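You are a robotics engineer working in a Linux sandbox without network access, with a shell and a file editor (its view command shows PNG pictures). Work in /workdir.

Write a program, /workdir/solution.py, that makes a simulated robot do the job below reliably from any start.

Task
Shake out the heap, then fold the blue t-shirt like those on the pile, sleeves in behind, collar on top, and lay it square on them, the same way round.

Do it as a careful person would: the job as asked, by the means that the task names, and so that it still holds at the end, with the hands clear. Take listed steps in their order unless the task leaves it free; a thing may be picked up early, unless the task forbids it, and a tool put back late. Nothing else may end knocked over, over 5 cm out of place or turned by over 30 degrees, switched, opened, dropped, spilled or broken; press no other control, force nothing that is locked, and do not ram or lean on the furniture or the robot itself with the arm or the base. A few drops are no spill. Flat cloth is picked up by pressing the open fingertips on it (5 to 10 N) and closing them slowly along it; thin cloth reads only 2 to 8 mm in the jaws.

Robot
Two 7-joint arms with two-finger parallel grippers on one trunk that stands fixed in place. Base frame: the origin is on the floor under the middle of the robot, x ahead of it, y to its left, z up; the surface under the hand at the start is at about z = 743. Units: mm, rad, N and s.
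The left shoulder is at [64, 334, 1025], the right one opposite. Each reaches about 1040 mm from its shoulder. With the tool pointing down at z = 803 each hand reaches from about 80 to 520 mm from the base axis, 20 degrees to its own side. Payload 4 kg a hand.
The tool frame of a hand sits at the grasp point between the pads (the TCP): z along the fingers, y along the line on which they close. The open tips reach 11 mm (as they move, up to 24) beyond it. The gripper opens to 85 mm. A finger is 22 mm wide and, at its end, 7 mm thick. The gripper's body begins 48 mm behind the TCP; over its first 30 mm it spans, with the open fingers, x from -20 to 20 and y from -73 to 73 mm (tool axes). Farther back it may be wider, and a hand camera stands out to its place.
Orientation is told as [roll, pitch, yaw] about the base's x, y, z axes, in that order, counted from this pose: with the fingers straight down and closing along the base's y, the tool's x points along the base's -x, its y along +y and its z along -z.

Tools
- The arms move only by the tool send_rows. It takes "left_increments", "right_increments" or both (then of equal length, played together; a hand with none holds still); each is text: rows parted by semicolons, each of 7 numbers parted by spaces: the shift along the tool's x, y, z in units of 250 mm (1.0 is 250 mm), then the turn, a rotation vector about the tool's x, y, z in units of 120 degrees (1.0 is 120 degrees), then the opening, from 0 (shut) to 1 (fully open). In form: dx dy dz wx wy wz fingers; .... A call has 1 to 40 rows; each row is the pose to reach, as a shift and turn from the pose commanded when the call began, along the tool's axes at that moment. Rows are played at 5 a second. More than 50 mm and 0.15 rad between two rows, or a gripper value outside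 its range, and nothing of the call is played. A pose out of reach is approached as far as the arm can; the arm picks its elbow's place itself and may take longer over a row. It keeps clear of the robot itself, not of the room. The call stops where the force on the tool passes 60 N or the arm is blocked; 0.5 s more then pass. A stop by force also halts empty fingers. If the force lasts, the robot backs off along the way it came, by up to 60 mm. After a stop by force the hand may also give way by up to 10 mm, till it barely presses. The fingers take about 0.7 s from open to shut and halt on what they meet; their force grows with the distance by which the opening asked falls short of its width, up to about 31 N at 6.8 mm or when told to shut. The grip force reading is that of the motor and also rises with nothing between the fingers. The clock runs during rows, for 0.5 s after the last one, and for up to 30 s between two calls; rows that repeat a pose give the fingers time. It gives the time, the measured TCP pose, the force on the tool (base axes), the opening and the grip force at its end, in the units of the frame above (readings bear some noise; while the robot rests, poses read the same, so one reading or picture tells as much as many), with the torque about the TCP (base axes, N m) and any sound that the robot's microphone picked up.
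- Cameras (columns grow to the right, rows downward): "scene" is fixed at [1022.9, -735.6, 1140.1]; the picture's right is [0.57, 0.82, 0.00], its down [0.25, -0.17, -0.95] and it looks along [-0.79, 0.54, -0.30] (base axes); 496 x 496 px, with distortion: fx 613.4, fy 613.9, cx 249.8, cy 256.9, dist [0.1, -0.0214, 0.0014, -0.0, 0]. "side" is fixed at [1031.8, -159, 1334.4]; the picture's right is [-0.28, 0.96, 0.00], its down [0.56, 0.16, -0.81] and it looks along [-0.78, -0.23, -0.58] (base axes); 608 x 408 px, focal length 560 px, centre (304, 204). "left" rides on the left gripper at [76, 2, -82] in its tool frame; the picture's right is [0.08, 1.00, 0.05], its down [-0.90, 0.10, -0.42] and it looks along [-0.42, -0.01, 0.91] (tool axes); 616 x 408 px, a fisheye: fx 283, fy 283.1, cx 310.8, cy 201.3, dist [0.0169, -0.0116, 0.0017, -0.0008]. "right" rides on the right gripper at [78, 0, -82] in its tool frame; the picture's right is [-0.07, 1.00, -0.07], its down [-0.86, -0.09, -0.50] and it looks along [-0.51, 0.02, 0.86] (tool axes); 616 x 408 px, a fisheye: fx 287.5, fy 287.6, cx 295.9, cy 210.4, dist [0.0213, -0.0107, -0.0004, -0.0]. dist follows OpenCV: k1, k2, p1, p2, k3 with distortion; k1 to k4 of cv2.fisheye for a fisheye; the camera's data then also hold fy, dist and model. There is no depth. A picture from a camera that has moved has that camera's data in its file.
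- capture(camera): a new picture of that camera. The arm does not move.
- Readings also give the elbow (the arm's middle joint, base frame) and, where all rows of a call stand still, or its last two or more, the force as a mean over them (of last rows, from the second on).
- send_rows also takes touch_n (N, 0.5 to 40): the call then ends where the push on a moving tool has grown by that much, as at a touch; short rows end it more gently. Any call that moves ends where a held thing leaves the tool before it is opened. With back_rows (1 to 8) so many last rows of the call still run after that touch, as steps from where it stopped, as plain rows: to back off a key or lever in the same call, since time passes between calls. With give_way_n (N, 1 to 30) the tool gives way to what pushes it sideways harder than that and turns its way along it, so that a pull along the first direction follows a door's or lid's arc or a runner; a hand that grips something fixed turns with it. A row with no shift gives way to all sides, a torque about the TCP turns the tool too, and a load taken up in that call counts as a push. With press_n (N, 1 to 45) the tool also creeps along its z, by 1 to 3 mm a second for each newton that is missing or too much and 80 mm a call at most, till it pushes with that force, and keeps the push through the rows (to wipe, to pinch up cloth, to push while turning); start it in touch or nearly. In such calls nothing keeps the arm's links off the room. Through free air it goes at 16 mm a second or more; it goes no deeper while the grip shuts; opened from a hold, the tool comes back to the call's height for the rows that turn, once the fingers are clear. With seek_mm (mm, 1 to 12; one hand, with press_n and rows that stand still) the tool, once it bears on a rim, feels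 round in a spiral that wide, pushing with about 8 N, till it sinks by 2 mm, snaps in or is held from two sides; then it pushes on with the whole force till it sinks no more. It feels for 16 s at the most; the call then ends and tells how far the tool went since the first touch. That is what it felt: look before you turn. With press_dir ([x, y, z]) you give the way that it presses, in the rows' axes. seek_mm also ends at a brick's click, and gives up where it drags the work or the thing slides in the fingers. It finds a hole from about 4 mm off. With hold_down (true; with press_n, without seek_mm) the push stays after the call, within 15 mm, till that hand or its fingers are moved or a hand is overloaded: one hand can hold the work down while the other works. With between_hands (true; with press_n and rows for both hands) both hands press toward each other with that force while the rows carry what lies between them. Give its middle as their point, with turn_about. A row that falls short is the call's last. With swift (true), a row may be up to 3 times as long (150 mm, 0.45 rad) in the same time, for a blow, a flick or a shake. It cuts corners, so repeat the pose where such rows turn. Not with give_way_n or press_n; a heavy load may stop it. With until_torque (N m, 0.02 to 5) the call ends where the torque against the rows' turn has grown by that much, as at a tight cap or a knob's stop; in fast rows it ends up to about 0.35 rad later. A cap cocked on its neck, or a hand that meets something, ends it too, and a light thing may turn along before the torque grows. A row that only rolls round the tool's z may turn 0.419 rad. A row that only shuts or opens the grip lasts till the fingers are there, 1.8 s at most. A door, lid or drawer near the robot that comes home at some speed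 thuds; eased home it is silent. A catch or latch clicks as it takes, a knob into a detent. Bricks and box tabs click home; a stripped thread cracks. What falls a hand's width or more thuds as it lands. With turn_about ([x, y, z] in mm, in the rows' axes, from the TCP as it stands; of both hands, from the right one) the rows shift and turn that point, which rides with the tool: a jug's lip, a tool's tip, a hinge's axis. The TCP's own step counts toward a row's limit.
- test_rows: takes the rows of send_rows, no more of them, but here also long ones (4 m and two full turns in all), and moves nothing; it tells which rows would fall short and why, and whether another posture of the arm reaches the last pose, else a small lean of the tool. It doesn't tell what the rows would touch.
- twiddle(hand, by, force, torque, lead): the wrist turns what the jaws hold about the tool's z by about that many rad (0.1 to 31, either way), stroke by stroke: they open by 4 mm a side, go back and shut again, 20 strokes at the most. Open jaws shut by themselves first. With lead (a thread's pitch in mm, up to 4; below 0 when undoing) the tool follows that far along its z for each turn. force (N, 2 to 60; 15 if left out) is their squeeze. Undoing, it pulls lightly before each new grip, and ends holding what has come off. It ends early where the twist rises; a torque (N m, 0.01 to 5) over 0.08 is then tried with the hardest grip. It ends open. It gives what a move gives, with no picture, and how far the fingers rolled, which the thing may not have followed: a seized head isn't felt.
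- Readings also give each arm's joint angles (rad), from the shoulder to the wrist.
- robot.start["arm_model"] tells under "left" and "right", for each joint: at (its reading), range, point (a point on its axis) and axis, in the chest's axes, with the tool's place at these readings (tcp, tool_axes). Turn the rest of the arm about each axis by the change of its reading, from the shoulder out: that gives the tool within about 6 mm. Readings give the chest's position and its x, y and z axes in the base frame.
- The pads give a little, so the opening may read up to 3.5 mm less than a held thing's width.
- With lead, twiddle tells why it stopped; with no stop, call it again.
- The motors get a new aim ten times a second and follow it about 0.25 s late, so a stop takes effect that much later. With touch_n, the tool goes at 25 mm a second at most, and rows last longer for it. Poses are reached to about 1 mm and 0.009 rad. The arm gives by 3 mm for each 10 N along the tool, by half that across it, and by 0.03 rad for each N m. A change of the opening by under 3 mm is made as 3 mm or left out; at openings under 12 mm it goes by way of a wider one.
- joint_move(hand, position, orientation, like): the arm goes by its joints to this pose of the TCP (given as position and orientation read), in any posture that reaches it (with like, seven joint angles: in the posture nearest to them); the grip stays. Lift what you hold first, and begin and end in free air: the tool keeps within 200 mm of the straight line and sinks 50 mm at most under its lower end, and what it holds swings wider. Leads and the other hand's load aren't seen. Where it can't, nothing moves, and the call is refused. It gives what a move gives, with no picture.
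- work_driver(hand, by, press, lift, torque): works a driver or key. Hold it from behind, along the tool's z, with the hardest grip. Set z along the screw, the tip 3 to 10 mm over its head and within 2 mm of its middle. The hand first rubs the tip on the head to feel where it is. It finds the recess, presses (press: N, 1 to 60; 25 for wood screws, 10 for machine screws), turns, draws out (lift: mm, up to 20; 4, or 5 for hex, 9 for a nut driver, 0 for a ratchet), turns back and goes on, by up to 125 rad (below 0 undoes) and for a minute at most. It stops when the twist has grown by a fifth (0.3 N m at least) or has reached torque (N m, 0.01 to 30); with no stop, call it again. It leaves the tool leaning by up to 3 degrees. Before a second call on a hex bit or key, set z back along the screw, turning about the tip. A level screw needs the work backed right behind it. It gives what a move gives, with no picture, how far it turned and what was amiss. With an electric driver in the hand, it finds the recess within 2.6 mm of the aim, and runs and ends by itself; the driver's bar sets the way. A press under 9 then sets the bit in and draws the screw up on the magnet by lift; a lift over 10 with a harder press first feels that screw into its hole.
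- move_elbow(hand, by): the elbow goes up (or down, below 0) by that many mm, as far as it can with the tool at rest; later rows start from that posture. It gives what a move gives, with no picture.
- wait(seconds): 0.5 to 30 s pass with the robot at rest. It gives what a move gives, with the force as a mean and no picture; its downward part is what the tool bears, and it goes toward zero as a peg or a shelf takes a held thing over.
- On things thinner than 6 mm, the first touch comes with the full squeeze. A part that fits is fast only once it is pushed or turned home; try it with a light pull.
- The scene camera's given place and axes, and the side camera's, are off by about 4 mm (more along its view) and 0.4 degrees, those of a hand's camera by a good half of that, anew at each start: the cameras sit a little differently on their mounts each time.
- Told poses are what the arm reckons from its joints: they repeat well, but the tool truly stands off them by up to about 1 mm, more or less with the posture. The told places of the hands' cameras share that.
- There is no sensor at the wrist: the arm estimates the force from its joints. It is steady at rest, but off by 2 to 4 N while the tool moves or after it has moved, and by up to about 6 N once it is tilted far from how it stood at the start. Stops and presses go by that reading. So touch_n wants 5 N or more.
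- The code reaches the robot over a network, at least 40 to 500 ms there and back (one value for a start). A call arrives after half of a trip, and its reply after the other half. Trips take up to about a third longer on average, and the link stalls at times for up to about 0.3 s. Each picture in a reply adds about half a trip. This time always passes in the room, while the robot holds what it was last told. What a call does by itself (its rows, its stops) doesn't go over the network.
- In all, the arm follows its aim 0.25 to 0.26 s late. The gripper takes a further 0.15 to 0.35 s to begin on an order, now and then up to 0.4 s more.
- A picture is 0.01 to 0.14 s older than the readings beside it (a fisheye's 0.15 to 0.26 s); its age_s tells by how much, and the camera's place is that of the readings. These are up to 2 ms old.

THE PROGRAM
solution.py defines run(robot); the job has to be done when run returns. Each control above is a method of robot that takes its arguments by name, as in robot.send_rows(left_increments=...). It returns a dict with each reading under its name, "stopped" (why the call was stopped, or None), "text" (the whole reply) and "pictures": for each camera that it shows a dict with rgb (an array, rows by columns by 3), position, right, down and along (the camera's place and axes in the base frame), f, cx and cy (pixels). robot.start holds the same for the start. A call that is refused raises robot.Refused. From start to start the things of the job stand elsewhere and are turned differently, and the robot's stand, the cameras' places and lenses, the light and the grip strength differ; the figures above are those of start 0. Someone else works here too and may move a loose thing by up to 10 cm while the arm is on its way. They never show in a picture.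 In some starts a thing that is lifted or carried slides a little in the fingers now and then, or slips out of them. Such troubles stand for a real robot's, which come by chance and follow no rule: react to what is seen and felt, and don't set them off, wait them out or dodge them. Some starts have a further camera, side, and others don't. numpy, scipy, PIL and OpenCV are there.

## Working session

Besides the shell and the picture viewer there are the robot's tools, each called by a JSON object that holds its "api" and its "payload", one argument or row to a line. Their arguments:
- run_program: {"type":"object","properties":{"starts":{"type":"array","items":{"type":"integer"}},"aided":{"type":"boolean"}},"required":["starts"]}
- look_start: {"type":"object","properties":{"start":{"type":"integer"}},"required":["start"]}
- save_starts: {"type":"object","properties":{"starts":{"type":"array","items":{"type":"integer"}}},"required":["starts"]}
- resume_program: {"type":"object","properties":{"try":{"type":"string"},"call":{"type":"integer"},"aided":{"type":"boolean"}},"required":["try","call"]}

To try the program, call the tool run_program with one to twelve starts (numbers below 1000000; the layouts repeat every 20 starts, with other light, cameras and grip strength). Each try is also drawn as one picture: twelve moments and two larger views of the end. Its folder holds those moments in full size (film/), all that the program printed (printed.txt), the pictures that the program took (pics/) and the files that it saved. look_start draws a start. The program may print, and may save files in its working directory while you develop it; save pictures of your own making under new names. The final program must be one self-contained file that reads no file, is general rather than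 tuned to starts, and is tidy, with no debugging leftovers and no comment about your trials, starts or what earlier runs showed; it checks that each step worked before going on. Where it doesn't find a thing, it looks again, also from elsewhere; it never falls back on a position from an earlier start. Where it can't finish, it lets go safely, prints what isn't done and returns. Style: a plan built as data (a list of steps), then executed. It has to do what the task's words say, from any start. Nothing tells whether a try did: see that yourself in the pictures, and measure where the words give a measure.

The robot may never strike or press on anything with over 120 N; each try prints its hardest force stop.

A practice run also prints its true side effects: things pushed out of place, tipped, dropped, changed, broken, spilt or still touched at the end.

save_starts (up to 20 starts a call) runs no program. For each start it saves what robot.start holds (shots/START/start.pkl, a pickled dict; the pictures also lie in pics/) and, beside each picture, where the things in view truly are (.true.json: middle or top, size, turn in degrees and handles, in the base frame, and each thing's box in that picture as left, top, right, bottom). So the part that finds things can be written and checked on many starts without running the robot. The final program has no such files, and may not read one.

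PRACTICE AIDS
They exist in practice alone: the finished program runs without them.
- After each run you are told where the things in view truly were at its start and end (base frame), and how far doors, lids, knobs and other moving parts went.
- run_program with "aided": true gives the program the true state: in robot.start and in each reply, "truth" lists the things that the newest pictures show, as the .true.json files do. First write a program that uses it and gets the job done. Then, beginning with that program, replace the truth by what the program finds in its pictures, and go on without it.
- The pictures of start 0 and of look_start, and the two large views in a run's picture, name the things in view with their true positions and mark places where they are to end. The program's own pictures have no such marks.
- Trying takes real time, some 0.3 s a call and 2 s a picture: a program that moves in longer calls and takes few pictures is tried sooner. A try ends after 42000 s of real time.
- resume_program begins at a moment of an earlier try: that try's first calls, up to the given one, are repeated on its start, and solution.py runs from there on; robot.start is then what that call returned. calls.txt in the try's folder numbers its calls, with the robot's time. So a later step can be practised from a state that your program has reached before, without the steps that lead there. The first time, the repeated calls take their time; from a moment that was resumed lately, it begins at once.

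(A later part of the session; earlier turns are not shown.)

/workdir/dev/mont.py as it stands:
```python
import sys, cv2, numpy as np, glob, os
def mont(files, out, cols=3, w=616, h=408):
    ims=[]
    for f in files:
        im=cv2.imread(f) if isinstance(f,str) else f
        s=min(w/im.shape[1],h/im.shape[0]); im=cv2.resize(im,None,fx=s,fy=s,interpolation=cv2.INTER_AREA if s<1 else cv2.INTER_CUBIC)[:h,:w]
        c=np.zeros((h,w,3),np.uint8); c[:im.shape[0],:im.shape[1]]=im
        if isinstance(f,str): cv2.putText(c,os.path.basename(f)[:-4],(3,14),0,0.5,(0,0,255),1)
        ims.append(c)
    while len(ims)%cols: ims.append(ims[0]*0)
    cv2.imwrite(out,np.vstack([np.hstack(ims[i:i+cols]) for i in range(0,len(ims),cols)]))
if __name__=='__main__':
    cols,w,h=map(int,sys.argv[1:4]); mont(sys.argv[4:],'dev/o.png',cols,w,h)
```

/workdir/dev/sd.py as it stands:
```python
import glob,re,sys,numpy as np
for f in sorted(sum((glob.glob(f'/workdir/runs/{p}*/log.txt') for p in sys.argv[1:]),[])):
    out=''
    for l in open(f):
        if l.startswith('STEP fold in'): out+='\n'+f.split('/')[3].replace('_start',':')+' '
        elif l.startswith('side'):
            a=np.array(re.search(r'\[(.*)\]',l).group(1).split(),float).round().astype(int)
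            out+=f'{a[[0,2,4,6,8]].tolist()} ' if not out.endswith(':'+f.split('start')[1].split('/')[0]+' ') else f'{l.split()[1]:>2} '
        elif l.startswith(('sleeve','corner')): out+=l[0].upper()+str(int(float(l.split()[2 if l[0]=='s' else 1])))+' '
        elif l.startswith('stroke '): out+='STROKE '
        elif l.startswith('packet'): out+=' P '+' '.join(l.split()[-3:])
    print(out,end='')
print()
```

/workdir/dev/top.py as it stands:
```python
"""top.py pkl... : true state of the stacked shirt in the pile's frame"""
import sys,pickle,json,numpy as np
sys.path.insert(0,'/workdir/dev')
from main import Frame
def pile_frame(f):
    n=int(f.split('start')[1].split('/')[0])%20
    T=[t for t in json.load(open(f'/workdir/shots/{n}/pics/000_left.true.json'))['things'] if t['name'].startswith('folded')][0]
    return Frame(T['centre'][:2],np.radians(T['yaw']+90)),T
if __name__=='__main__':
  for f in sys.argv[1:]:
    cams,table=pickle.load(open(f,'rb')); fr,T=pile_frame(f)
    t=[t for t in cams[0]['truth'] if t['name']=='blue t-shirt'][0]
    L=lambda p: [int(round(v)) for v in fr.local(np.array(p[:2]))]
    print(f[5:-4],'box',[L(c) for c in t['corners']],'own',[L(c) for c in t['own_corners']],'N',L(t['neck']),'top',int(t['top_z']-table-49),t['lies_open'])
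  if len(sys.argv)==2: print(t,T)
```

View /workdir/dev/o.png

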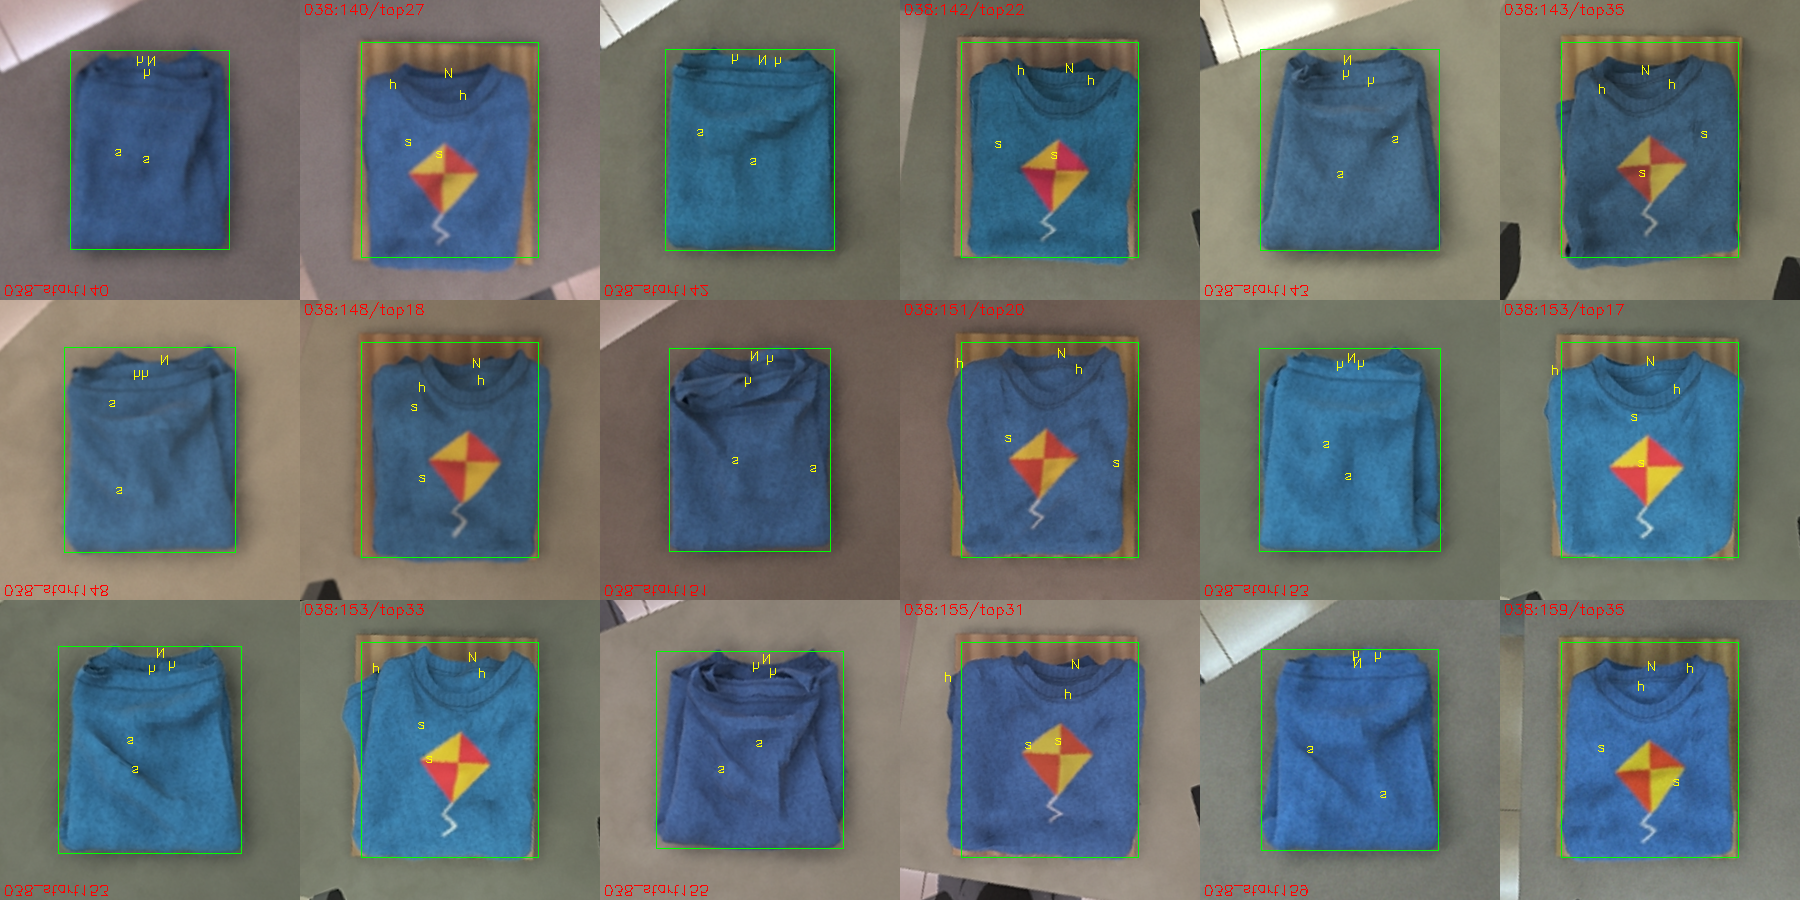

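```bash
cd /workdir && python3 dev/pk.py 8 240 runs/035_start* runs/036_start* && python3 dev/top.py runs/035*/top*.pkl runs/036*/top*.pkl; python3 dev/sd.py 035 036 038
```

```text
035_start100/top12 box [[-93, -93], [-83, 102], [110, 80], [82, -107]] own [[75, 99], [-87, 84], [-15, 42], [49, -21]] N [11, 100] top 40 0.28
035_start102/top15 box [[86, -111], [-76, -103], [-70, 102], [102, 94]] own [[65, 82], [-35, 63], [6, 12], [45, -22]] N [15, 104] top 38 0.28
035_start103/top13 box [[80, -106], [-77, -88], [-75, 117], [104, 102]] own [[70, 78], [-23, 81], [-6, 29], [63, 46]] N [20, 119] top 32 0.29
035_start107/top12 box [[-73, -94], [-86, 112], [109, 94], [85, -107]] own [[97, 71], [-4, 77], [13, 66], [56, 8]] N [25, 114] top 36 0.29
035_start113/top14 box [[80, -104], [-84, -97], [-87, 104], [101, 91]] own [[68, 99], [-21, 98], [50, 44], [35, 16]] N [1, 104] top 35 0.27
035_start114/top13 box [[84, -103], [-98, -101], [-94, 97], [76, 103]] own [[76, 93], [-84, 85], [42, 40], [26, 4]] N [-9, 107] top 35 0.3
035_start115/top14 box [[77, -110], [-85, -86], [-59, 118], [116, 92]] own [[66, 105], [-47, 121], [-46, 0], [45, 0]] N [19, 103] top 41 0.27
035_start119/top22 box [[90, -99], [-94, -92], [-81, 114], [131, 100]] own [[131, 100], [-43, 98], [52, 47], [-14, 4]] N [6, 113] top 31 0.3
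036_start106/top16 box [[-62, -110], [-97, 72], [99, 95], [95, -105]] own [[38, 92], [-48, 92], [28, 60], [41, -22]] N [3, 97] top 37 0.27
036_start111/top30 box [[-91, -113], [-105, 80], [108, 89], [81, -111]] own [[114, 83], [-21, 78], [-65, 32], [-33, 31]] N [-7, 90] top 32 0.29
036_start121/top16 box [[84, -112], [-77, -120], [-87, 77], [100, 77]] own [[49, 86], [-21, 61], [-16, 0], [24, -2]] N [1, 86] top 36 0.27
036_start124/top21 box [[-70, -106], [-95, 104], [104, 99], [80, -110]] own [[62, 81], [-10, 75], [39, 53], [65, 59]] N [3, 114] top 32 0.29
036_start125/top24 box [[82, -105], [-79, -109], [-102, 100], [98, 104]] own [[54, 84], [-40, 71], [-35, 6], [67, 51]] N [2, 107] top 31 0.29
036_start128/top17 box [[75, -111], [-75, -102], [-93, 109], [105, 97]] own [[59, 93], [7, 68], [-46, 65], [25, 25]] N [20, 110] top 38 0.3
036_start128/top38 box [[89, -98], [-77, -112], [-111, 92], [105, 101]] own [[82, 70], [-26, 56], [-26, 16], [-2, 56]] N [-14, 111] top 38 0.31
036_start129/top16 box [[61, -107], [-77, -106], [-83, 112], [94, 99]] own [[41, 81], [-12, 56], [-5, 62], [50, 34]] N [15, 120] top 37 0.27
036_start129/top50 box [[85, -106], [-81, -102], [-92, 100], [111, 94]] own [[79, 85], [-9, 76], [5, 41], [79, 25]] N [15, 112] top 35 0.29
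036_start130/top16 box [[-79, -111], [-86, 93], [98, 97], [84, -107]] own [[73, 94], [-74, 91], [-17, 20], [34, 18]] N [9, 97] top 37 0.28
036_start130/top32 box [[-70, -117], [-96, 69], [91, 78], [90, -110]] own [[68, 86], [-18, 71], [-42, 6], [25, 19]] N [-7, 83] top 36 0.26
036_start132/top15 box [[89, -115], [-92, -102], [-86, 83], [114, 70]] own [[107, 71], [-52, 90], [39, 29], [-19, -14]] N [0, 91] top 43 0.28
036_start132/top30 box [[90, -116], [-78, -104], [-83, 82], [98, 88]] own [[60, 76], [-45, 71], [-17, 15], [-22, 5]] N [26, 96] top 41 0.27
036_start136/top22 box [[-99, -107], [-99, 88], [98, 90], [88, -113]] own [[32, 65], [-91, 64], [12, 34], [-42, 28]] N [3, 98] top 33 0.3
036_start137/top15 box [[-90, -121], [-90, 73], [97, 68], [87, -122]] own [[66, 82], [-93, 50], [-33, 30], [5, -9]] N [1, 85] top 41 0.28
036_start137/top26 box [[-80, -113], [-97, 84], [87, 107], [82, -111]] own [[69, 76], [-25, 78], [49, 33], [-1, 28]] N [-19, 101] top 33 0.29
036_start138/top15 box [[92, -108], [-81, -107], [-93, 82], [100, 89]] own [[61, 83], [-27, 71], [-38, 3], [33, 21]] N [2, 89] top 39 0.28

035:100 -1 S94 [96, 90, 87, 80, 79] 
035:100  1 S129 [86, 88, 88, 84, 86]  P 186.72 209.19 0.90
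035:102 -1 S91 [141, 142, 110, 80, 90] C87 [76, 80, 85, 82, 91] 
035:102  1 S134 [141, 118, 110, 100, 93] C69 [69, 78, 86, 91, 90]  P 183.18 212.03 0.90
035:103 -1 S103 [138, 136, 94, 79, 81] C81 [66, 64, 74, 79, 83] 
035:103  1 S103 [150, 148, 134, 116, 102] C75 [76, 85, 90, 93, 105]  P 184.55 226.11 0.87
035:107 -1 S107 [97, 93, 86, 80, 83] C24 [85, 87, 85, 79, 80] 
035:107  1 S128 [153, 141, 126, 115, 104] C81 [71, 79, 88, 94, 104]  P 187.69 210.78 0.89
035:113 -1 S96 [155, 125, 90, 84, 87] C82 [78, 79, 82, 85, 88] 
035:113  1 S152 [113, 142, 93, 84, 87] C87 [80, 81, 87, 87, 92]  P 171.20 216.04 0.93
035:114 -1 S103 [96, 94, 91, 87, 87] 
035:114  1 S155 [96, 96, 92, 90, 91]  P 195.66 212.53 0.94
035:115 -1 S115 [144, 138, 85, 83, 86] C86 [64, 79, 82, 83, 85] 
035:115  1 S104 [155, 140, 93, 85, 88] C92 [83, 79, 84, 86, 91]  P 171.75 218.17 0.94
035:119 -1 S131 [106, 102, 101, 95, 96] C34 [91, 97, 99, 92, 91] 
035:119  1 S141 [115, 103, 92, 88, 92] C41 [77, 80, 87, 90, 93]  P 193.76 218.94 0.91
036:106 -1 S97 [101, 123, 80, 76, 87] C73 [54, 70, 80, 80, 88] 
036:106  1 S142 [109, 124, 72, 85, 94] C75 [79, 85, 90, 100, 106]  P 186.49 209.57 0.89
036:111 -1 S157 [82, 83, 84, 84, 92] 
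036:111  1 S85 [142, 151, 129, 103, 104] C92 [77, 77, 78, 93, 109] S26 [87, 84, 83, 84, 80]  P 186.37 210.36 0.93
036:121 -1 S92 [126, 132, 100, 79, 93] C77 [64, 73, 79, 81, 88] 
036:121  1 S127 [153, 140, 109, 100, 98] C79 [79, 82, 89, 98, 102]  P 184.20 208.72 0.93
036:124 -1 S104 [83, 146, 111, 75, 91] C85 [72, 72, 72, 80, 90] 
036:124  1 S150 [126, 115, 96, 88, 96] C53 [66, 73, 86, 90, 96]  P 192.02 213.32 0.88
036:125 -1 S107 [126, 130, 89, 76, 89] C76 [72, 69, 80, 80, 91] 
036:125  1 S103 [148, 140, 117, 105, 103] C76 [72, 86, 92, 100, 110]  P 191.84 219.06 0.91
036:128 -1 S112 [120, 124, 83, 82, 91] C69 [74, 79, 86, 86, 89] 
036:128  1 S95 [152, 127, 114, 105, 100] C80 [65, 67, 76, 98, 114] S29 [72, 76, 86, 89, 93]  P 187.20 218.43 0.90
036:128 -1 S128 [86, 84, 86, 88, 96] 
036:128  1 S87 [124, 136, 102, 96, 98] C77 [64, 74, 81, 89, 98]  P 192.76 221.81 0.90
036:129 -1 S97 [68, 146, 112, 71, 86] C83 [81, 73, 67, 76, 86] 
036:129  1 S123 [57, 135, 106, 83, 91] C73 [52, 71, 86, 90, 96]  P 179.04 212.82 0.88
036:129 -1 S102 [113, 132, 96, 82, 85] C71 [70, 68, 81, 84, 84] 
036:129  1 S123 [134, 127, 97, 94, 94] C61 [83, 85, 85, 89, 95]  P 181.70 204.39 0.92
036:129 -1 S98 [132, 128, 86, 78, 91] C78 [65, 74, 78, 81, 91] 
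036:129  1 S129 [130, 117, 97, 90, 97] C77 [76, 79, 91, 103, 114] S26 [87, 87, 88, 92, 86]  P 182.82 208.83 0.91
036:130 -1 S118 [103, 144, 109, 74, 87] C85 [75, 73, 67, 75, 85] 
036:130  1 S128 [117, 108, 102, 97, 98] C44 [70, 82, 96, 99, 97]  P 178.25 217.91 0.90
036:130 -1 S121 [110, 121, 80, 85, 92] C64 [65, 78, 83, 84, 91] 
036:130  1 S109 [146, 126, 106, 99, 97] C72 [77, 85, 89, 94, 96]  P 182.84 213.04 0.93
036:132 -1 S137 [99, 96, 95, 91, 93] 
036:132  1 S159 [109, 101, 93, 96, 101] C36 [76, 84, 90, 96, 99]  P 199.94 226.90 0.87
036:132 -1 S149 [66, 69, 72, 79, 85] 
036:132  1 S69 [116, 154, 133, 110, 113] C93 [73, 82, 87, 120, 166] S61 [75, 85, 98, 104, 118] S32 [81, 86, 92, 96, 99]  P 187.48 227.24 0.83
036:136 -1 S151 [116, 103, 101, 96, 95] C42 [74, 79, 90, 95, 97] 
036:136  1 S134 [116, 107, 99, 92, 92] C43 [80, 88, 100, 102, 109]  P 194.75 212.06 0.91
036:137 -1 S116 [94, 90, 91, 90, 91] 
036:137  1 S125 [116, 110, 106, 98, 97] C43 [80, 91, 99, 101, 104]  P 192.05 219.01 0.89
036:137 -1 S126 [87, 84, 87, 90, 99] 
036:137  1 S157 [83, 80, 77, 83, 91]  P 183.45 217.56 0.93
036:138 -1 S118 [109, 126, 80, 84, 92] C71 [76, 82, 84, 87, 93] 
036:138  1 S98 [157, 145, 116, 101, 100] C84 [68, 76, 81, 90, 106]  P 194.32 211.66 0.91
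038:140 -1 S142 [117, 106, 97, 91, 93] STROKE [148, 120, 94, 72, 55] 
038:140 -1 S116 [141, 113, 85, 83, 85] C70 [70, 78, 82, 82, 84] 
038:140  1 S137 [151, 122, 110, 97, 89] C79 [64, 69, 78, 78, 80]  P 170.38 207.83 0.92
038:142 -1 S148 [120, 111, 103, 95, 92] STROKE [159, 132, 101, 72, 43] 
038:142 -1 S114 [132, 99, 91, 86, 86] C59 [75, 79, 82, 85, 87] 
038:142  1 S157 [144, 112, 91, 88, 88] C74 [70, 85, 97, 107, 115]  P 179.61 211.68 0.94
038:143 -1 S144 [104, 100, 96, 90, 87] STROKE [155, 128, 98, 68, 37] 
038:143 -1 S122 [106, 98, 94, 87, 81] STROKE [156, 126, 107, 91, 75] C85 [66, 76, 83, 82, 70] 
038:143 -1 S133 [99, 93, 90, 86, 87] STROKE [161, 134, 115, 99, 87] C91 [64, 71, 76, 83, 76] 
038:143  1 S106 [139, 123, 113, 103, 94] C67 [73, 83, 92, 94, 93]  P 187.93 211.82 0.87
038:147 -1 S106 [127, 98, 94, 85, 88] STROKE [141, 120, 90, 70, 61] 
038:147 -1 S106 [132, 117, 102, 95, 88] C60 [63, 61, 76, 87, 93] 
038:147  1 S122 [134, 119, 108, 97, 86] C60 [66, 66, 74, 88, 97] 
038:148 -1 S87 [164, 149, 117, 94, 96] C91 [81, 80, 85, 88, 92] 
038:148  1 S146 [127, 111, 84, 85, 87] C66 [65, 80, 88, 93, 100]  P 181.92 214.71 0.91
038:149 -1 S148 [121, 116, 108, 101, 97] STROKE [174, 158, 120, 82, 45] 
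038:149 -1 S143 [109, 101, 91, 87, 88] STROKE [170, 144, 100, 62, 34] 
038:149 -1 S119 [96, 94, 92, 87, 85] STROKE [159, 136, 101, 65, 32] 
038:151 -1 S120 [139, 104, 94, 91, 89] C65 [72, 82, 87, 90, 93] 
038:151  1 S84 [166, 144, 106, 75, 88] C94 [77, 79, 81, 80, 89]  P 170.43 214.74 0.93
038:153 -1 S117 [144, 108, 96, 92, 92] C71 [74, 84, 92, 94, 100] 
038:153  1 S144 [134, 118, 103, 91, 88] C64 [72, 76, 83, 88, 88]  P 191.16 213.40 0.90
038:153 -1 S118 [113, 107, 102, 95, 91] STROKE [162, 140, 124, 105, 89] C89 [78, 85, 88, 92, 82] 
038:153  1 S151 [149, 95, 88, 87, 89] C75 [77, 85, 89, 89, 90]  P 192.99 218.05 0.86
038:154 -1 S151 [109, 104, 96, 94, 94] STROKE [155, 137, 118, 102, 93] C84 [74, 86, 94, 98, 90] 
038:154  1 S161 [90, 87, 84, 81, 82] STROKE [146, 120, 98, 88, 82] C73 [67, 74, 86, 83, 78] 
038:154 -1 S112 [102, 97, 91, 88, 88] STROKE [153, 131, 112, 96, 85] C82 [71, 83, 97, 91, 80] 
038:154  1 S157 [89, 87, 83, 79, 81] STROKE [112, 112, 70, 32, 7] 
038:155 -1 S135 [107, 101, 95, 91, 92] STROKE [142, 120, 89, 63, 46] 
038:155 -1 S85 [136, 133, 123, 114, 104] C65 [64, 74, 92, 102, 102] 
038:155  1 S126 [157, 134, 113, 100, 84] C84 [73, 83, 90, 92, 88]  P 198.47 207.71 0.90
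038:156 -1 S149 [136, 126, 112, 104, 99] C64 [66, 76, 83, 94, 97] 
038:156  1 S146 [119, 107, 92, 85, 86] STROKE [148, 121, 98, 81, 79] C74 [61, 64, 66, 78, 76] 
038:156 -1 S107 [127, 122, 112, 108, 100] STROKE [147, 127, 101, 80, 56] 
038:159 -1 S125 [127, 116, 105, 97, 92] STROKE [160, 140, 118, 100, 86] C87 [72, 78, 81, 82, 80] 
038:159  1 S166 [85, 85, 85, 83, 84] STROKE [158, 128, 89, 51, 14] 
038:159 -1 S135 [111, 102, 98, 92, 89] STROKE [159, 135, 118, 104, 91] C86 [70, 78, 85, 90, 85] 
038:159  1 S148 [142, 101, 89, 87, 87] C67 [80, 86, 89, 90, 90]  P 187.31 213.14 0.89
```

View /workdir/dev/o.png

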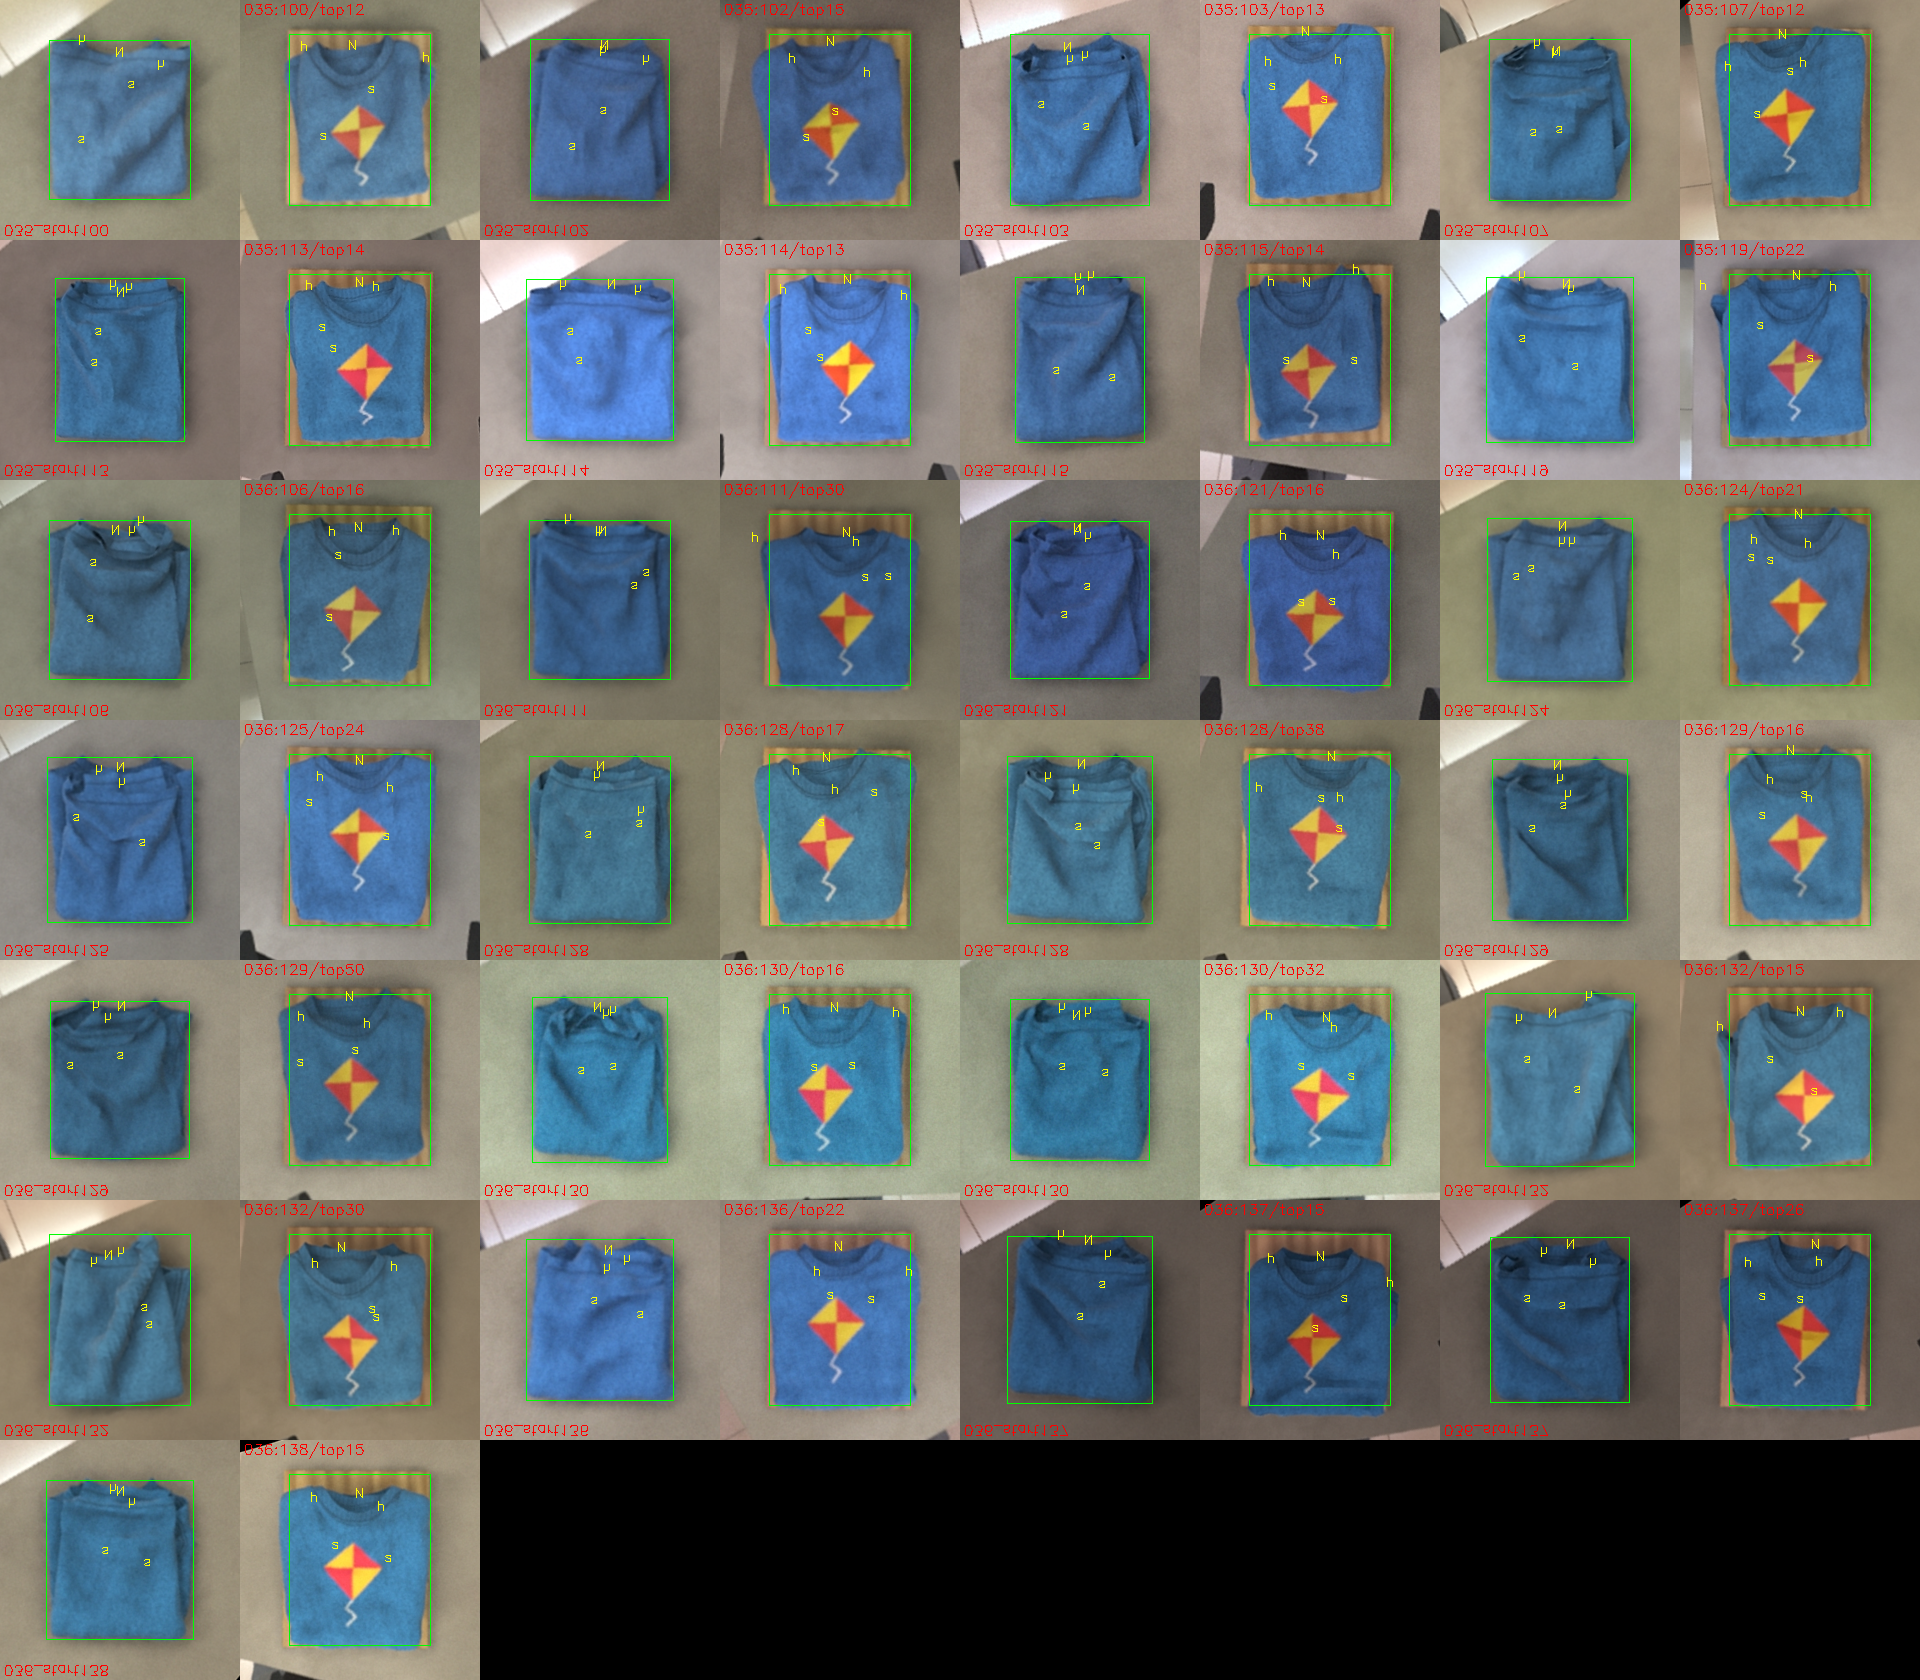

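```bash
cd /workdir/dev && for f in main_016.py main_019.py main_023.py main_027.py main_032.py; do echo "=== $f"; awk '/def fold_side|def fold_sleeve|def fold_in/{p=1} /def fold_hem|def inspect|def stack/{p=0} p' $f | head -75; done; ls -la x*.py e*.py; ls ../runs | cut -d_ -f1 | uniq -c | tr '\n' ' '
```

```text
=== main_016.py
    def fold_side(self, side, height):
        body, half = self.body, self.pile.box.width / 2 + 4
        outward = body.left * side
        cloth = self.shirt.points
        corner = cloth[np.argmax(cloth @ (outward - body.ahead * 0.1))]
        sleeve = unit(corner - body.place(side * SEAM[0], SEAM[1]))
        cuff = self.shirt.edge_point(corner + across(sleeve) * side * 22, sleeve)
        self.fold_over((cuff - sleeve * 23, sleeve, 30.0), body.place(side * 208, 328),
                       body.place(side * (2 * half - 200), 332), outward, height)
        stations = np.arange(30, 391, 40)
        note('side', side, self.shirt.half_widths(body, side, stations))  # DEV
        for _ in range(2):
            u, v = body.local(self.shirt.points)
            corner = np.argmax(np.where(v < 80, side * u - 0.3 * v, -np.inf))
            over = side * u[corner] - half
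            if over < 5:
                break
            spot = body.place(u[corner], v[corner] + 20)
            self.fold_over((spot - outward * 3, outward, 34.0), spot - outward * 18, spot - outward * (2 * over + 12), outward, 16)
            note('hem', over, self.shirt.half_widths(body, side, stations))  # DEV
        over = self.shirt.half_widths(body, side, stations) - half
        if over.max() > 16 or over[stations > 200].min() < -20:
            raise Setback('a side is not folded straight')

=== main_019.py
    def fold_side(self, side, height):
        body, half = self.body, self.pile.box.width / 2 + 3
        outward = body.left * side
        spot = self.shirt.edge_point(body.place(side * 200, SLEEVE_GRIP), outward) - outward * 23
        out = side * body.local(spot)[0]
        # A sleeve that lies short has some slack, which the fold takes up.
        taut = out + 0.2 * (CUFF[0] - 27 - out)
        self.fold_over((spot, unit(outward - body.ahead * 0.25), 30.0), body.place(side * (taut - 8), SLEEVE_GRIP + 6),
                       body.place(side * (2 * half + 16 - taut), SLEEVE_GRIP + 10), outward, height)
        stations = np.arange(30, 391, 40)
        note('side', side, out, self.shirt.half_widths(body, side, stations))  # DEV
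        for _ in range(2):
            u, v = body.local(self.shirt.points)
            corner = np.argmax(np.where(v < 170, side * u - 0.3 * v, -np.inf))
            over = side * u[corner] - half
            if over < 8:
                break
            spot = self.shirt.edge_point(body.place(u[corner], v[corner] + 20), outward)
            self.fold_over((spot - outward * 4, outward, 34.0), spot - outward * 18,
                           body.place(side * max(half - over - 14, 42), 20), outward, 16)
            note('hem', over, self.shirt.half_widths(body, side, stations))  # DEV
        over = self.shirt.half_widths(body, side, stations) - half
        if over.max() > 16 or over[stations > 200].min() < -20:
            raise Setback('a side is not folded straight')

=== main_023.py
    def fold_sleeve(self, side, v, line, height):
        """Lays what lies beyond the fold line at v onto the back."""
        body = self.body
        outward = body.left * side
        edge = self.shirt.edge_point(body.place(side * self.shirt.half_widths(body, side, [v])[0], v), outward)
        spot, over = edge - outward * 23, side * body.local(edge)[0] - line
        note('sleeve', v, over)  # DEV
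        self.fold_over((spot, unit(outward - body.ahead * 0.25), 30.0), spot + body.ahead * 5,
                       spot + body.ahead * 8 - outward * max(2 * over - 60, over + 12), outward, height)

    def fold_corner(self, side, corner, line):
        """Lays a corner of the hem onto the back."""
        body = self.body
        outward = body.left * side
        spot, over = self.shirt.edge_point(corner + body.ahead * 20, outward), side * body.local(corner)[0] - line
        hem = body.local(self.shirt.edge_point(body.place(0, 10), -body.ahead))[1]
        note('corner', over, hem)  # DEV
        self.fold_over((spot - outward * 5, outward, 34.0), spot - outward * 18,
                       body.place(side * max(line - over - 14, 31), hem + 27), outward, 16)

    def narrow_pair(self, spots, closing, gap):
        """Poses for both hands close together, the left one leaning away from the right."""
        spots = sorted(spots, key=lambda spot: -spot[1])
        return {hand: self.grasp_pose(hand, spot, closing, gap, slack=0.2, splay=splay)
                for hand, spot, splay in zip(HANDS, spots, (SPLAY, 0.0))}

    def nudge(self, centre, by):
        """Slides the stacked shirt along the pile under the shut fingers of both hands."""
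        box = self.pile.box

        def station(shift, height):
            return {hand: self.arms.reach(hand, at(centre + shift + box.left * u, self.pile.top + height),
                                          box.direction - np.pi / 2, box.left * lean)
                    for hand, u, lean in zip(HANDS, (62, -66), (-SPLAY, 0.0))}
        self.arms.move(station(0, 140), station(0, 60))
        self.arms.move(station(0, 16), station(by, 16), station(by, 60), step=12)
        self.arms.move(station(by, 140))

    # The steps of the plan.

    def look_around(self):
        pictures = []
        for spot in SEARCH_SPOTS:
            pictures.append(self.look(spot))
            view = len(pictures) > 2 and find_folded(pictures[-1], self.table + 40)
            rough = view and self.view_pile(view[0].origin, self.table + 40)
            self.pile = rough and self.view_pile(rough.box.origin, rough.top)
            if self.pile:
                break
        else:
            raise Setback('no pile of folded shirts was found')
        self.keep('all', pictures + self.last_views)  # DEV
        colour, steep = mosaic([picture.flatten(self.table) for picture in pictures])
        cloth = is_blue(colour) & WORK_AREA
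        self.table_edge = find_table_edge(colour, steep) or Frame((MAP_X[cloth].min() - 40, 0), 0.0)
        bare = (ndimage.distance_transform_edt(~cloth & (steep > 0.7)) * CELL > 100) & (self.table_edge.local(MAP)[1] > 80)
        if not bare.any():
            raise Setback('there is no free place on the table')
        spots = MAP[bare]
        self.table = self.feel(spots[np.argmin(distance(spots, SEARCH_SPOTS[1]))], NOMINAL_TABLE + 30, NOMINAL_TABLE - 40)
        note('table', self.table, self.table_edge.origin, self.table_edge.direction)  # DEV

    def shake_out(self):
        bare = self.check_pile()
        try:
            self.survey(height=12)
            self.take_corner()
        except Setback:
            if bare or self.arms.gripping:
                raise
            self.take_off_pile()
        self.trail()

    def spread(self):
        history = []
=== main_027.py
    def fold_sleeve(self, side, v, line, height):
        """Lays what lies beyond the fold line at v onto the back."""
        body = self.body
        outward = body.left * side
        edge = self.shirt.edge_point(body.place(side * self.shirt.half_widths(body, side, [v])[0], v), outward)
        spot, over = edge - outward * 23, side * body.local(edge)[0] - line
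        note('sleeve', v, over)  # DEV
        self.fold_over((spot, unit(outward - body.ahead * 0.25), 30.0), spot + body.ahead * 5,
                       spot + body.ahead * 8 - outward * max(2 * over - 60, over + 12), outward, height)

    def fold_corner(self, side, corner, line):
        """Lays a corner of the hem onto the back."""
        body = self.body
        outward = body.left * side
        spot, over = self.shirt.edge_point(corner + body.ahead * 20, outward), side * body.local(corner)[0] - line
        hem = body.local(self.shirt.edge_point(body.place(0, 10), -body.ahead))[1]
        inset = max(5, BOARD_RIM + 34 - self.pile.box.beyond(spot))
        note('corner', over, hem, inset)  # DEV
        self.fold_over((spot - outward * inset, outward, 34.0), spot - outward * (inset + 13),
                       body.place(side * (max(line - over - 19, 26) + inset), hem + 27), outward, 16)

    def narrow_pair(self, spots, closing, gap):
        """Poses for both hands close together, the left one leaning away from the right."""
        spots = sorted(spots, key=lambda spot: -spot[1])
        return {hand: self.grasp_pose(hand, spot, closing, gap, slack=0.2, splay=splay)
                for hand, spot, splay in zip(HANDS, spots, (SPLAY, 0.0))}

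    def lay_on_pile(self, aim):
        """Lays the hanging packet down from its fold on, with its middle at aim, and spreads out the pinched ridge."""
        arms, pair = self.arms, Pair(self.arms, SPLAY)
        target = Frame(aim, self.pile.box.direction)

        def station(v, height, pitch=0.0, gap=0.0):
            return pair.at(target.place(0, v - self.packet.length / 2), self.seat + height, target.direction, pitch, gap)
        arms.move(station(0, HANG + 45), step=30, rest=3)
        arms.move(station(5, HANG), station(HANG, 34, 0.2), station(HANG, 4), step=20)
        arms.release(*(station(HANG + gap / 2, 4, gap=gap) for gap in np.linspace(10, 80, 8)), rest=2)
        arms.move(station(HANG + 40, 120, gap=80), step=25)

    # The steps of the plan.

    def look_around(self):
        pictures = []
        for spot in SEARCH_SPOTS:
            pictures.append(self.look(spot))
            view = len(pictures) > 2 and find_folded(pictures[-1], self.table + 40)
            rough = view and self.view_pile(view[0].origin, self.table + 40)
            self.pile = rough and self.view_pile(rough.box.origin, rough.top)
            if self.pile:
                break
        else:
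            raise Setback('no pile of folded shirts was found')
        self.keep('all', pictures + self.last_views)  # DEV
        colour, steep = mosaic([picture.flatten(self.table) for picture in pictures])
        cloth = is_blue(colour) & WORK_AREA
        self.table_edge = find_table_edge(colour, steep) or Frame((MAP_X[cloth].min() - 40, 0), 0.0)
        bare = (ndimage.distance_transform_edt(~cloth & (steep > 0.7)) * CELL > 100) & (self.table_edge.local(MAP)[1] > 80)
        if not bare.any():
            raise Setback('there is no free place on the table')
        spots = MAP[bare]
        self.table = self.feel(spots[np.argmin(distance(spots, SEARCH_SPOTS[1]))], NOMINAL_TABLE + 30, NOMINAL_TABLE - 40)
        self.seat = self.feel(self.pile.box.origin, self.pile.top + 35, self.pile.top - 20)
        note('table', self.table, self.seat, self.table_edge.origin, self.table_edge.direction)  # DEV

    def shake_out(self):
        bare = self.check_pile()
        try:
            self.survey(height=12)
            self.take_corner()
        except Setback:
            if bare or self.arms.gripping:
                raise
            self.take_off_pile()
        self.trail()

=== main_032.py
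    def fold_sleeve(self, side, v, line, height):
        """Lays what lies beyond the fold line at v onto the back."""
        body = self.body
        outward = body.left * side
        edge = self.shirt.edge_point(body.place(side * self.shirt.half_widths(body, side, [v])[0], v), outward)
        spot, over = edge - outward * 23, side * body.local(edge)[0] - line
        note('sleeve', v, over)  # DEV
        self.fold_over((spot, unit(outward - body.ahead * 0.25), 30.0), spot + body.ahead * 5,
                       spot + body.ahead * 8 - outward * max(2 * over - 60, over + 12), outward, height)

    def fold_corner(self, side, corner, line):
        """Lays a corner of the hem onto the back."""
        body = self.body
        outward = body.left * side
        spot, over = self.shirt.edge_point(corner + body.ahead * 20, outward), side * body.local(corner)[0] - line
        hem = body.local(self.shirt.edge_point(body.place(0, 10), -body.ahead))[1]
        inset = max(5, BOARD_RIM + 34 - self.pile.box.beyond(spot))
        note('corner', over, hem, inset)  # DEV
        self.fold_over((spot - outward * inset, outward, 34.0), spot - outward * (inset + 13),
                       body.place(side * (max(line - over - 19, 26) + inset), hem + 27), outward, 16)

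    def narrow_pair(self, spots, closing, gap):
        """Poses for both hands close together, the left one leaning away from the right."""
        return {hand: self.grasp_pose(hand, spot, closing, gap, slack=0.2, splay=splay)
                for hand, spot, splay in zip(HANDS, spots, (SPLAY, 0.0))}

    # The steps of the plan.

    def look_around(self):
        pictures = []
        for spot in SEARCH_SPOTS:
            pictures.append(self.look(spot))
            view = len(pictures) > 2 and find_folded(pictures[-1], self.table + 40)
            rough = view and self.view_pile(view[0].origin, self.table + 40)
            self.pile = rough and self.view_pile(rough.box.origin, rough.top)
            if self.pile:
                break
        else:
            raise Setback('no pile of folded shirts was found')
        self.keep('all', pictures + self.last_views)  # DEV
        colour, steep = mosaic([picture.flatten(self.table) for picture in pictures])
        cloth = is_blue(colour) & WORK_AREA
        self.table_edge = find_table_edge(colour, steep) or Frame((MAP_X[cloth].min() - 40, 0), 0.0)
        bare = (ndimage.distance_transform_edt(~cloth & (steep > 0.7)) * CELL > 100) & (self.table_edge.local(MAP)[1] > 80)
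        if not bare.any():
            raise Setback('there is no free place on the table')
        spots = MAP[bare]
        self.table = self.feel(spots[np.argmin(distance(spots, SEARCH_SPOTS[1]))], NOMINAL_TABLE + 30, NOMINAL_TABLE - 40)
        self.seat = self.feel(self.pile.box.origin, self.pile.top + 35, self.pile.top - 20)
        note('table', self.table, self.seat, self.table_edge.origin, self.table_edge.direction)  # DEV

    def shake_out(self):
        bare = self.check_pile()
        try:
            self.survey(height=12)
            self.take_corner()
        except Setback:
            if bare or self.arms.gripping:
                raise
            self.take_off_pile()
        self.trail()

    def spread(self):
        history = []
        for _ in range(14):
            self.check_pile()
            fit = self.survey().fit()
            if self.lies_ready(fit, [hold for hold, _ in history].count(BY_SHOULDERS)):
                return
            if _ >= 10: break  # DEV
            for grips, hold in self.candidate_grips(fit, history):
                try:
                    poses = self.pair_poses(*grips)
                except Setback:
                    continue
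-rw-r--r-- 1 agent agent  821 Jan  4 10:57 e1.py
-rw-r--r-- 1 agent agent 6662 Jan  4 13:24 e10.py
-rw-r--r-- 1 agent agent 4135 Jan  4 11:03 e2.py
-rw-r--r-- 1 agent agent 1483 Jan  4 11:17 e3.py
-rw-r--r-- 1 agent agent  348 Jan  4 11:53 e4.py
-rw-r--r-- 1 agent agent  985 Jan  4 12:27 e5.py
-rw-r--r-- 1 agent agent  323 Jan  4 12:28 e6.py
-rw-r--r-- 1 agent agent 4123 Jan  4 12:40 e7.py
-rw-r--r-- 1 agent agent 6389 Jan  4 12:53 e8.py
-rw-r--r-- 1 agent agent 7121 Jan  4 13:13 e9.py
-rw-r--r-- 1 agent agent 2507 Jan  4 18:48 x1.py
-rw-r--r-- 1 agent agent 1520 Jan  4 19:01 x2.py
-rw-r--r-- 1 agent agent 1597 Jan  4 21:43 x3.py
-rw-r--r-- 1 agent agent 2778 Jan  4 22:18 x4.py
-rw-r--r-- 1 agent agent  402 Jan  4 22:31 x5.py
-rw-r--r-- 1 agent agent  230 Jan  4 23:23 x6.py
-rw-r--r-- 1 agent agent 2495 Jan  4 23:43 x7.py
-rw-r--r-- 1 agent agent  542 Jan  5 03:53 x8.py
      1 002       1 004       3 005      12 006       1 007       1 008       1 009       1 010       1 011       1 012       1 013       1 014       1 015      12 016      12 017       1 018      12 019       1 020       1 021       1 022      12 023       1 024       1 025       1 026       1 027       1 028       1 029       1 030       3 031       1 032       1 033       1 034      12 035      12 036       1 037      12 038 
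```

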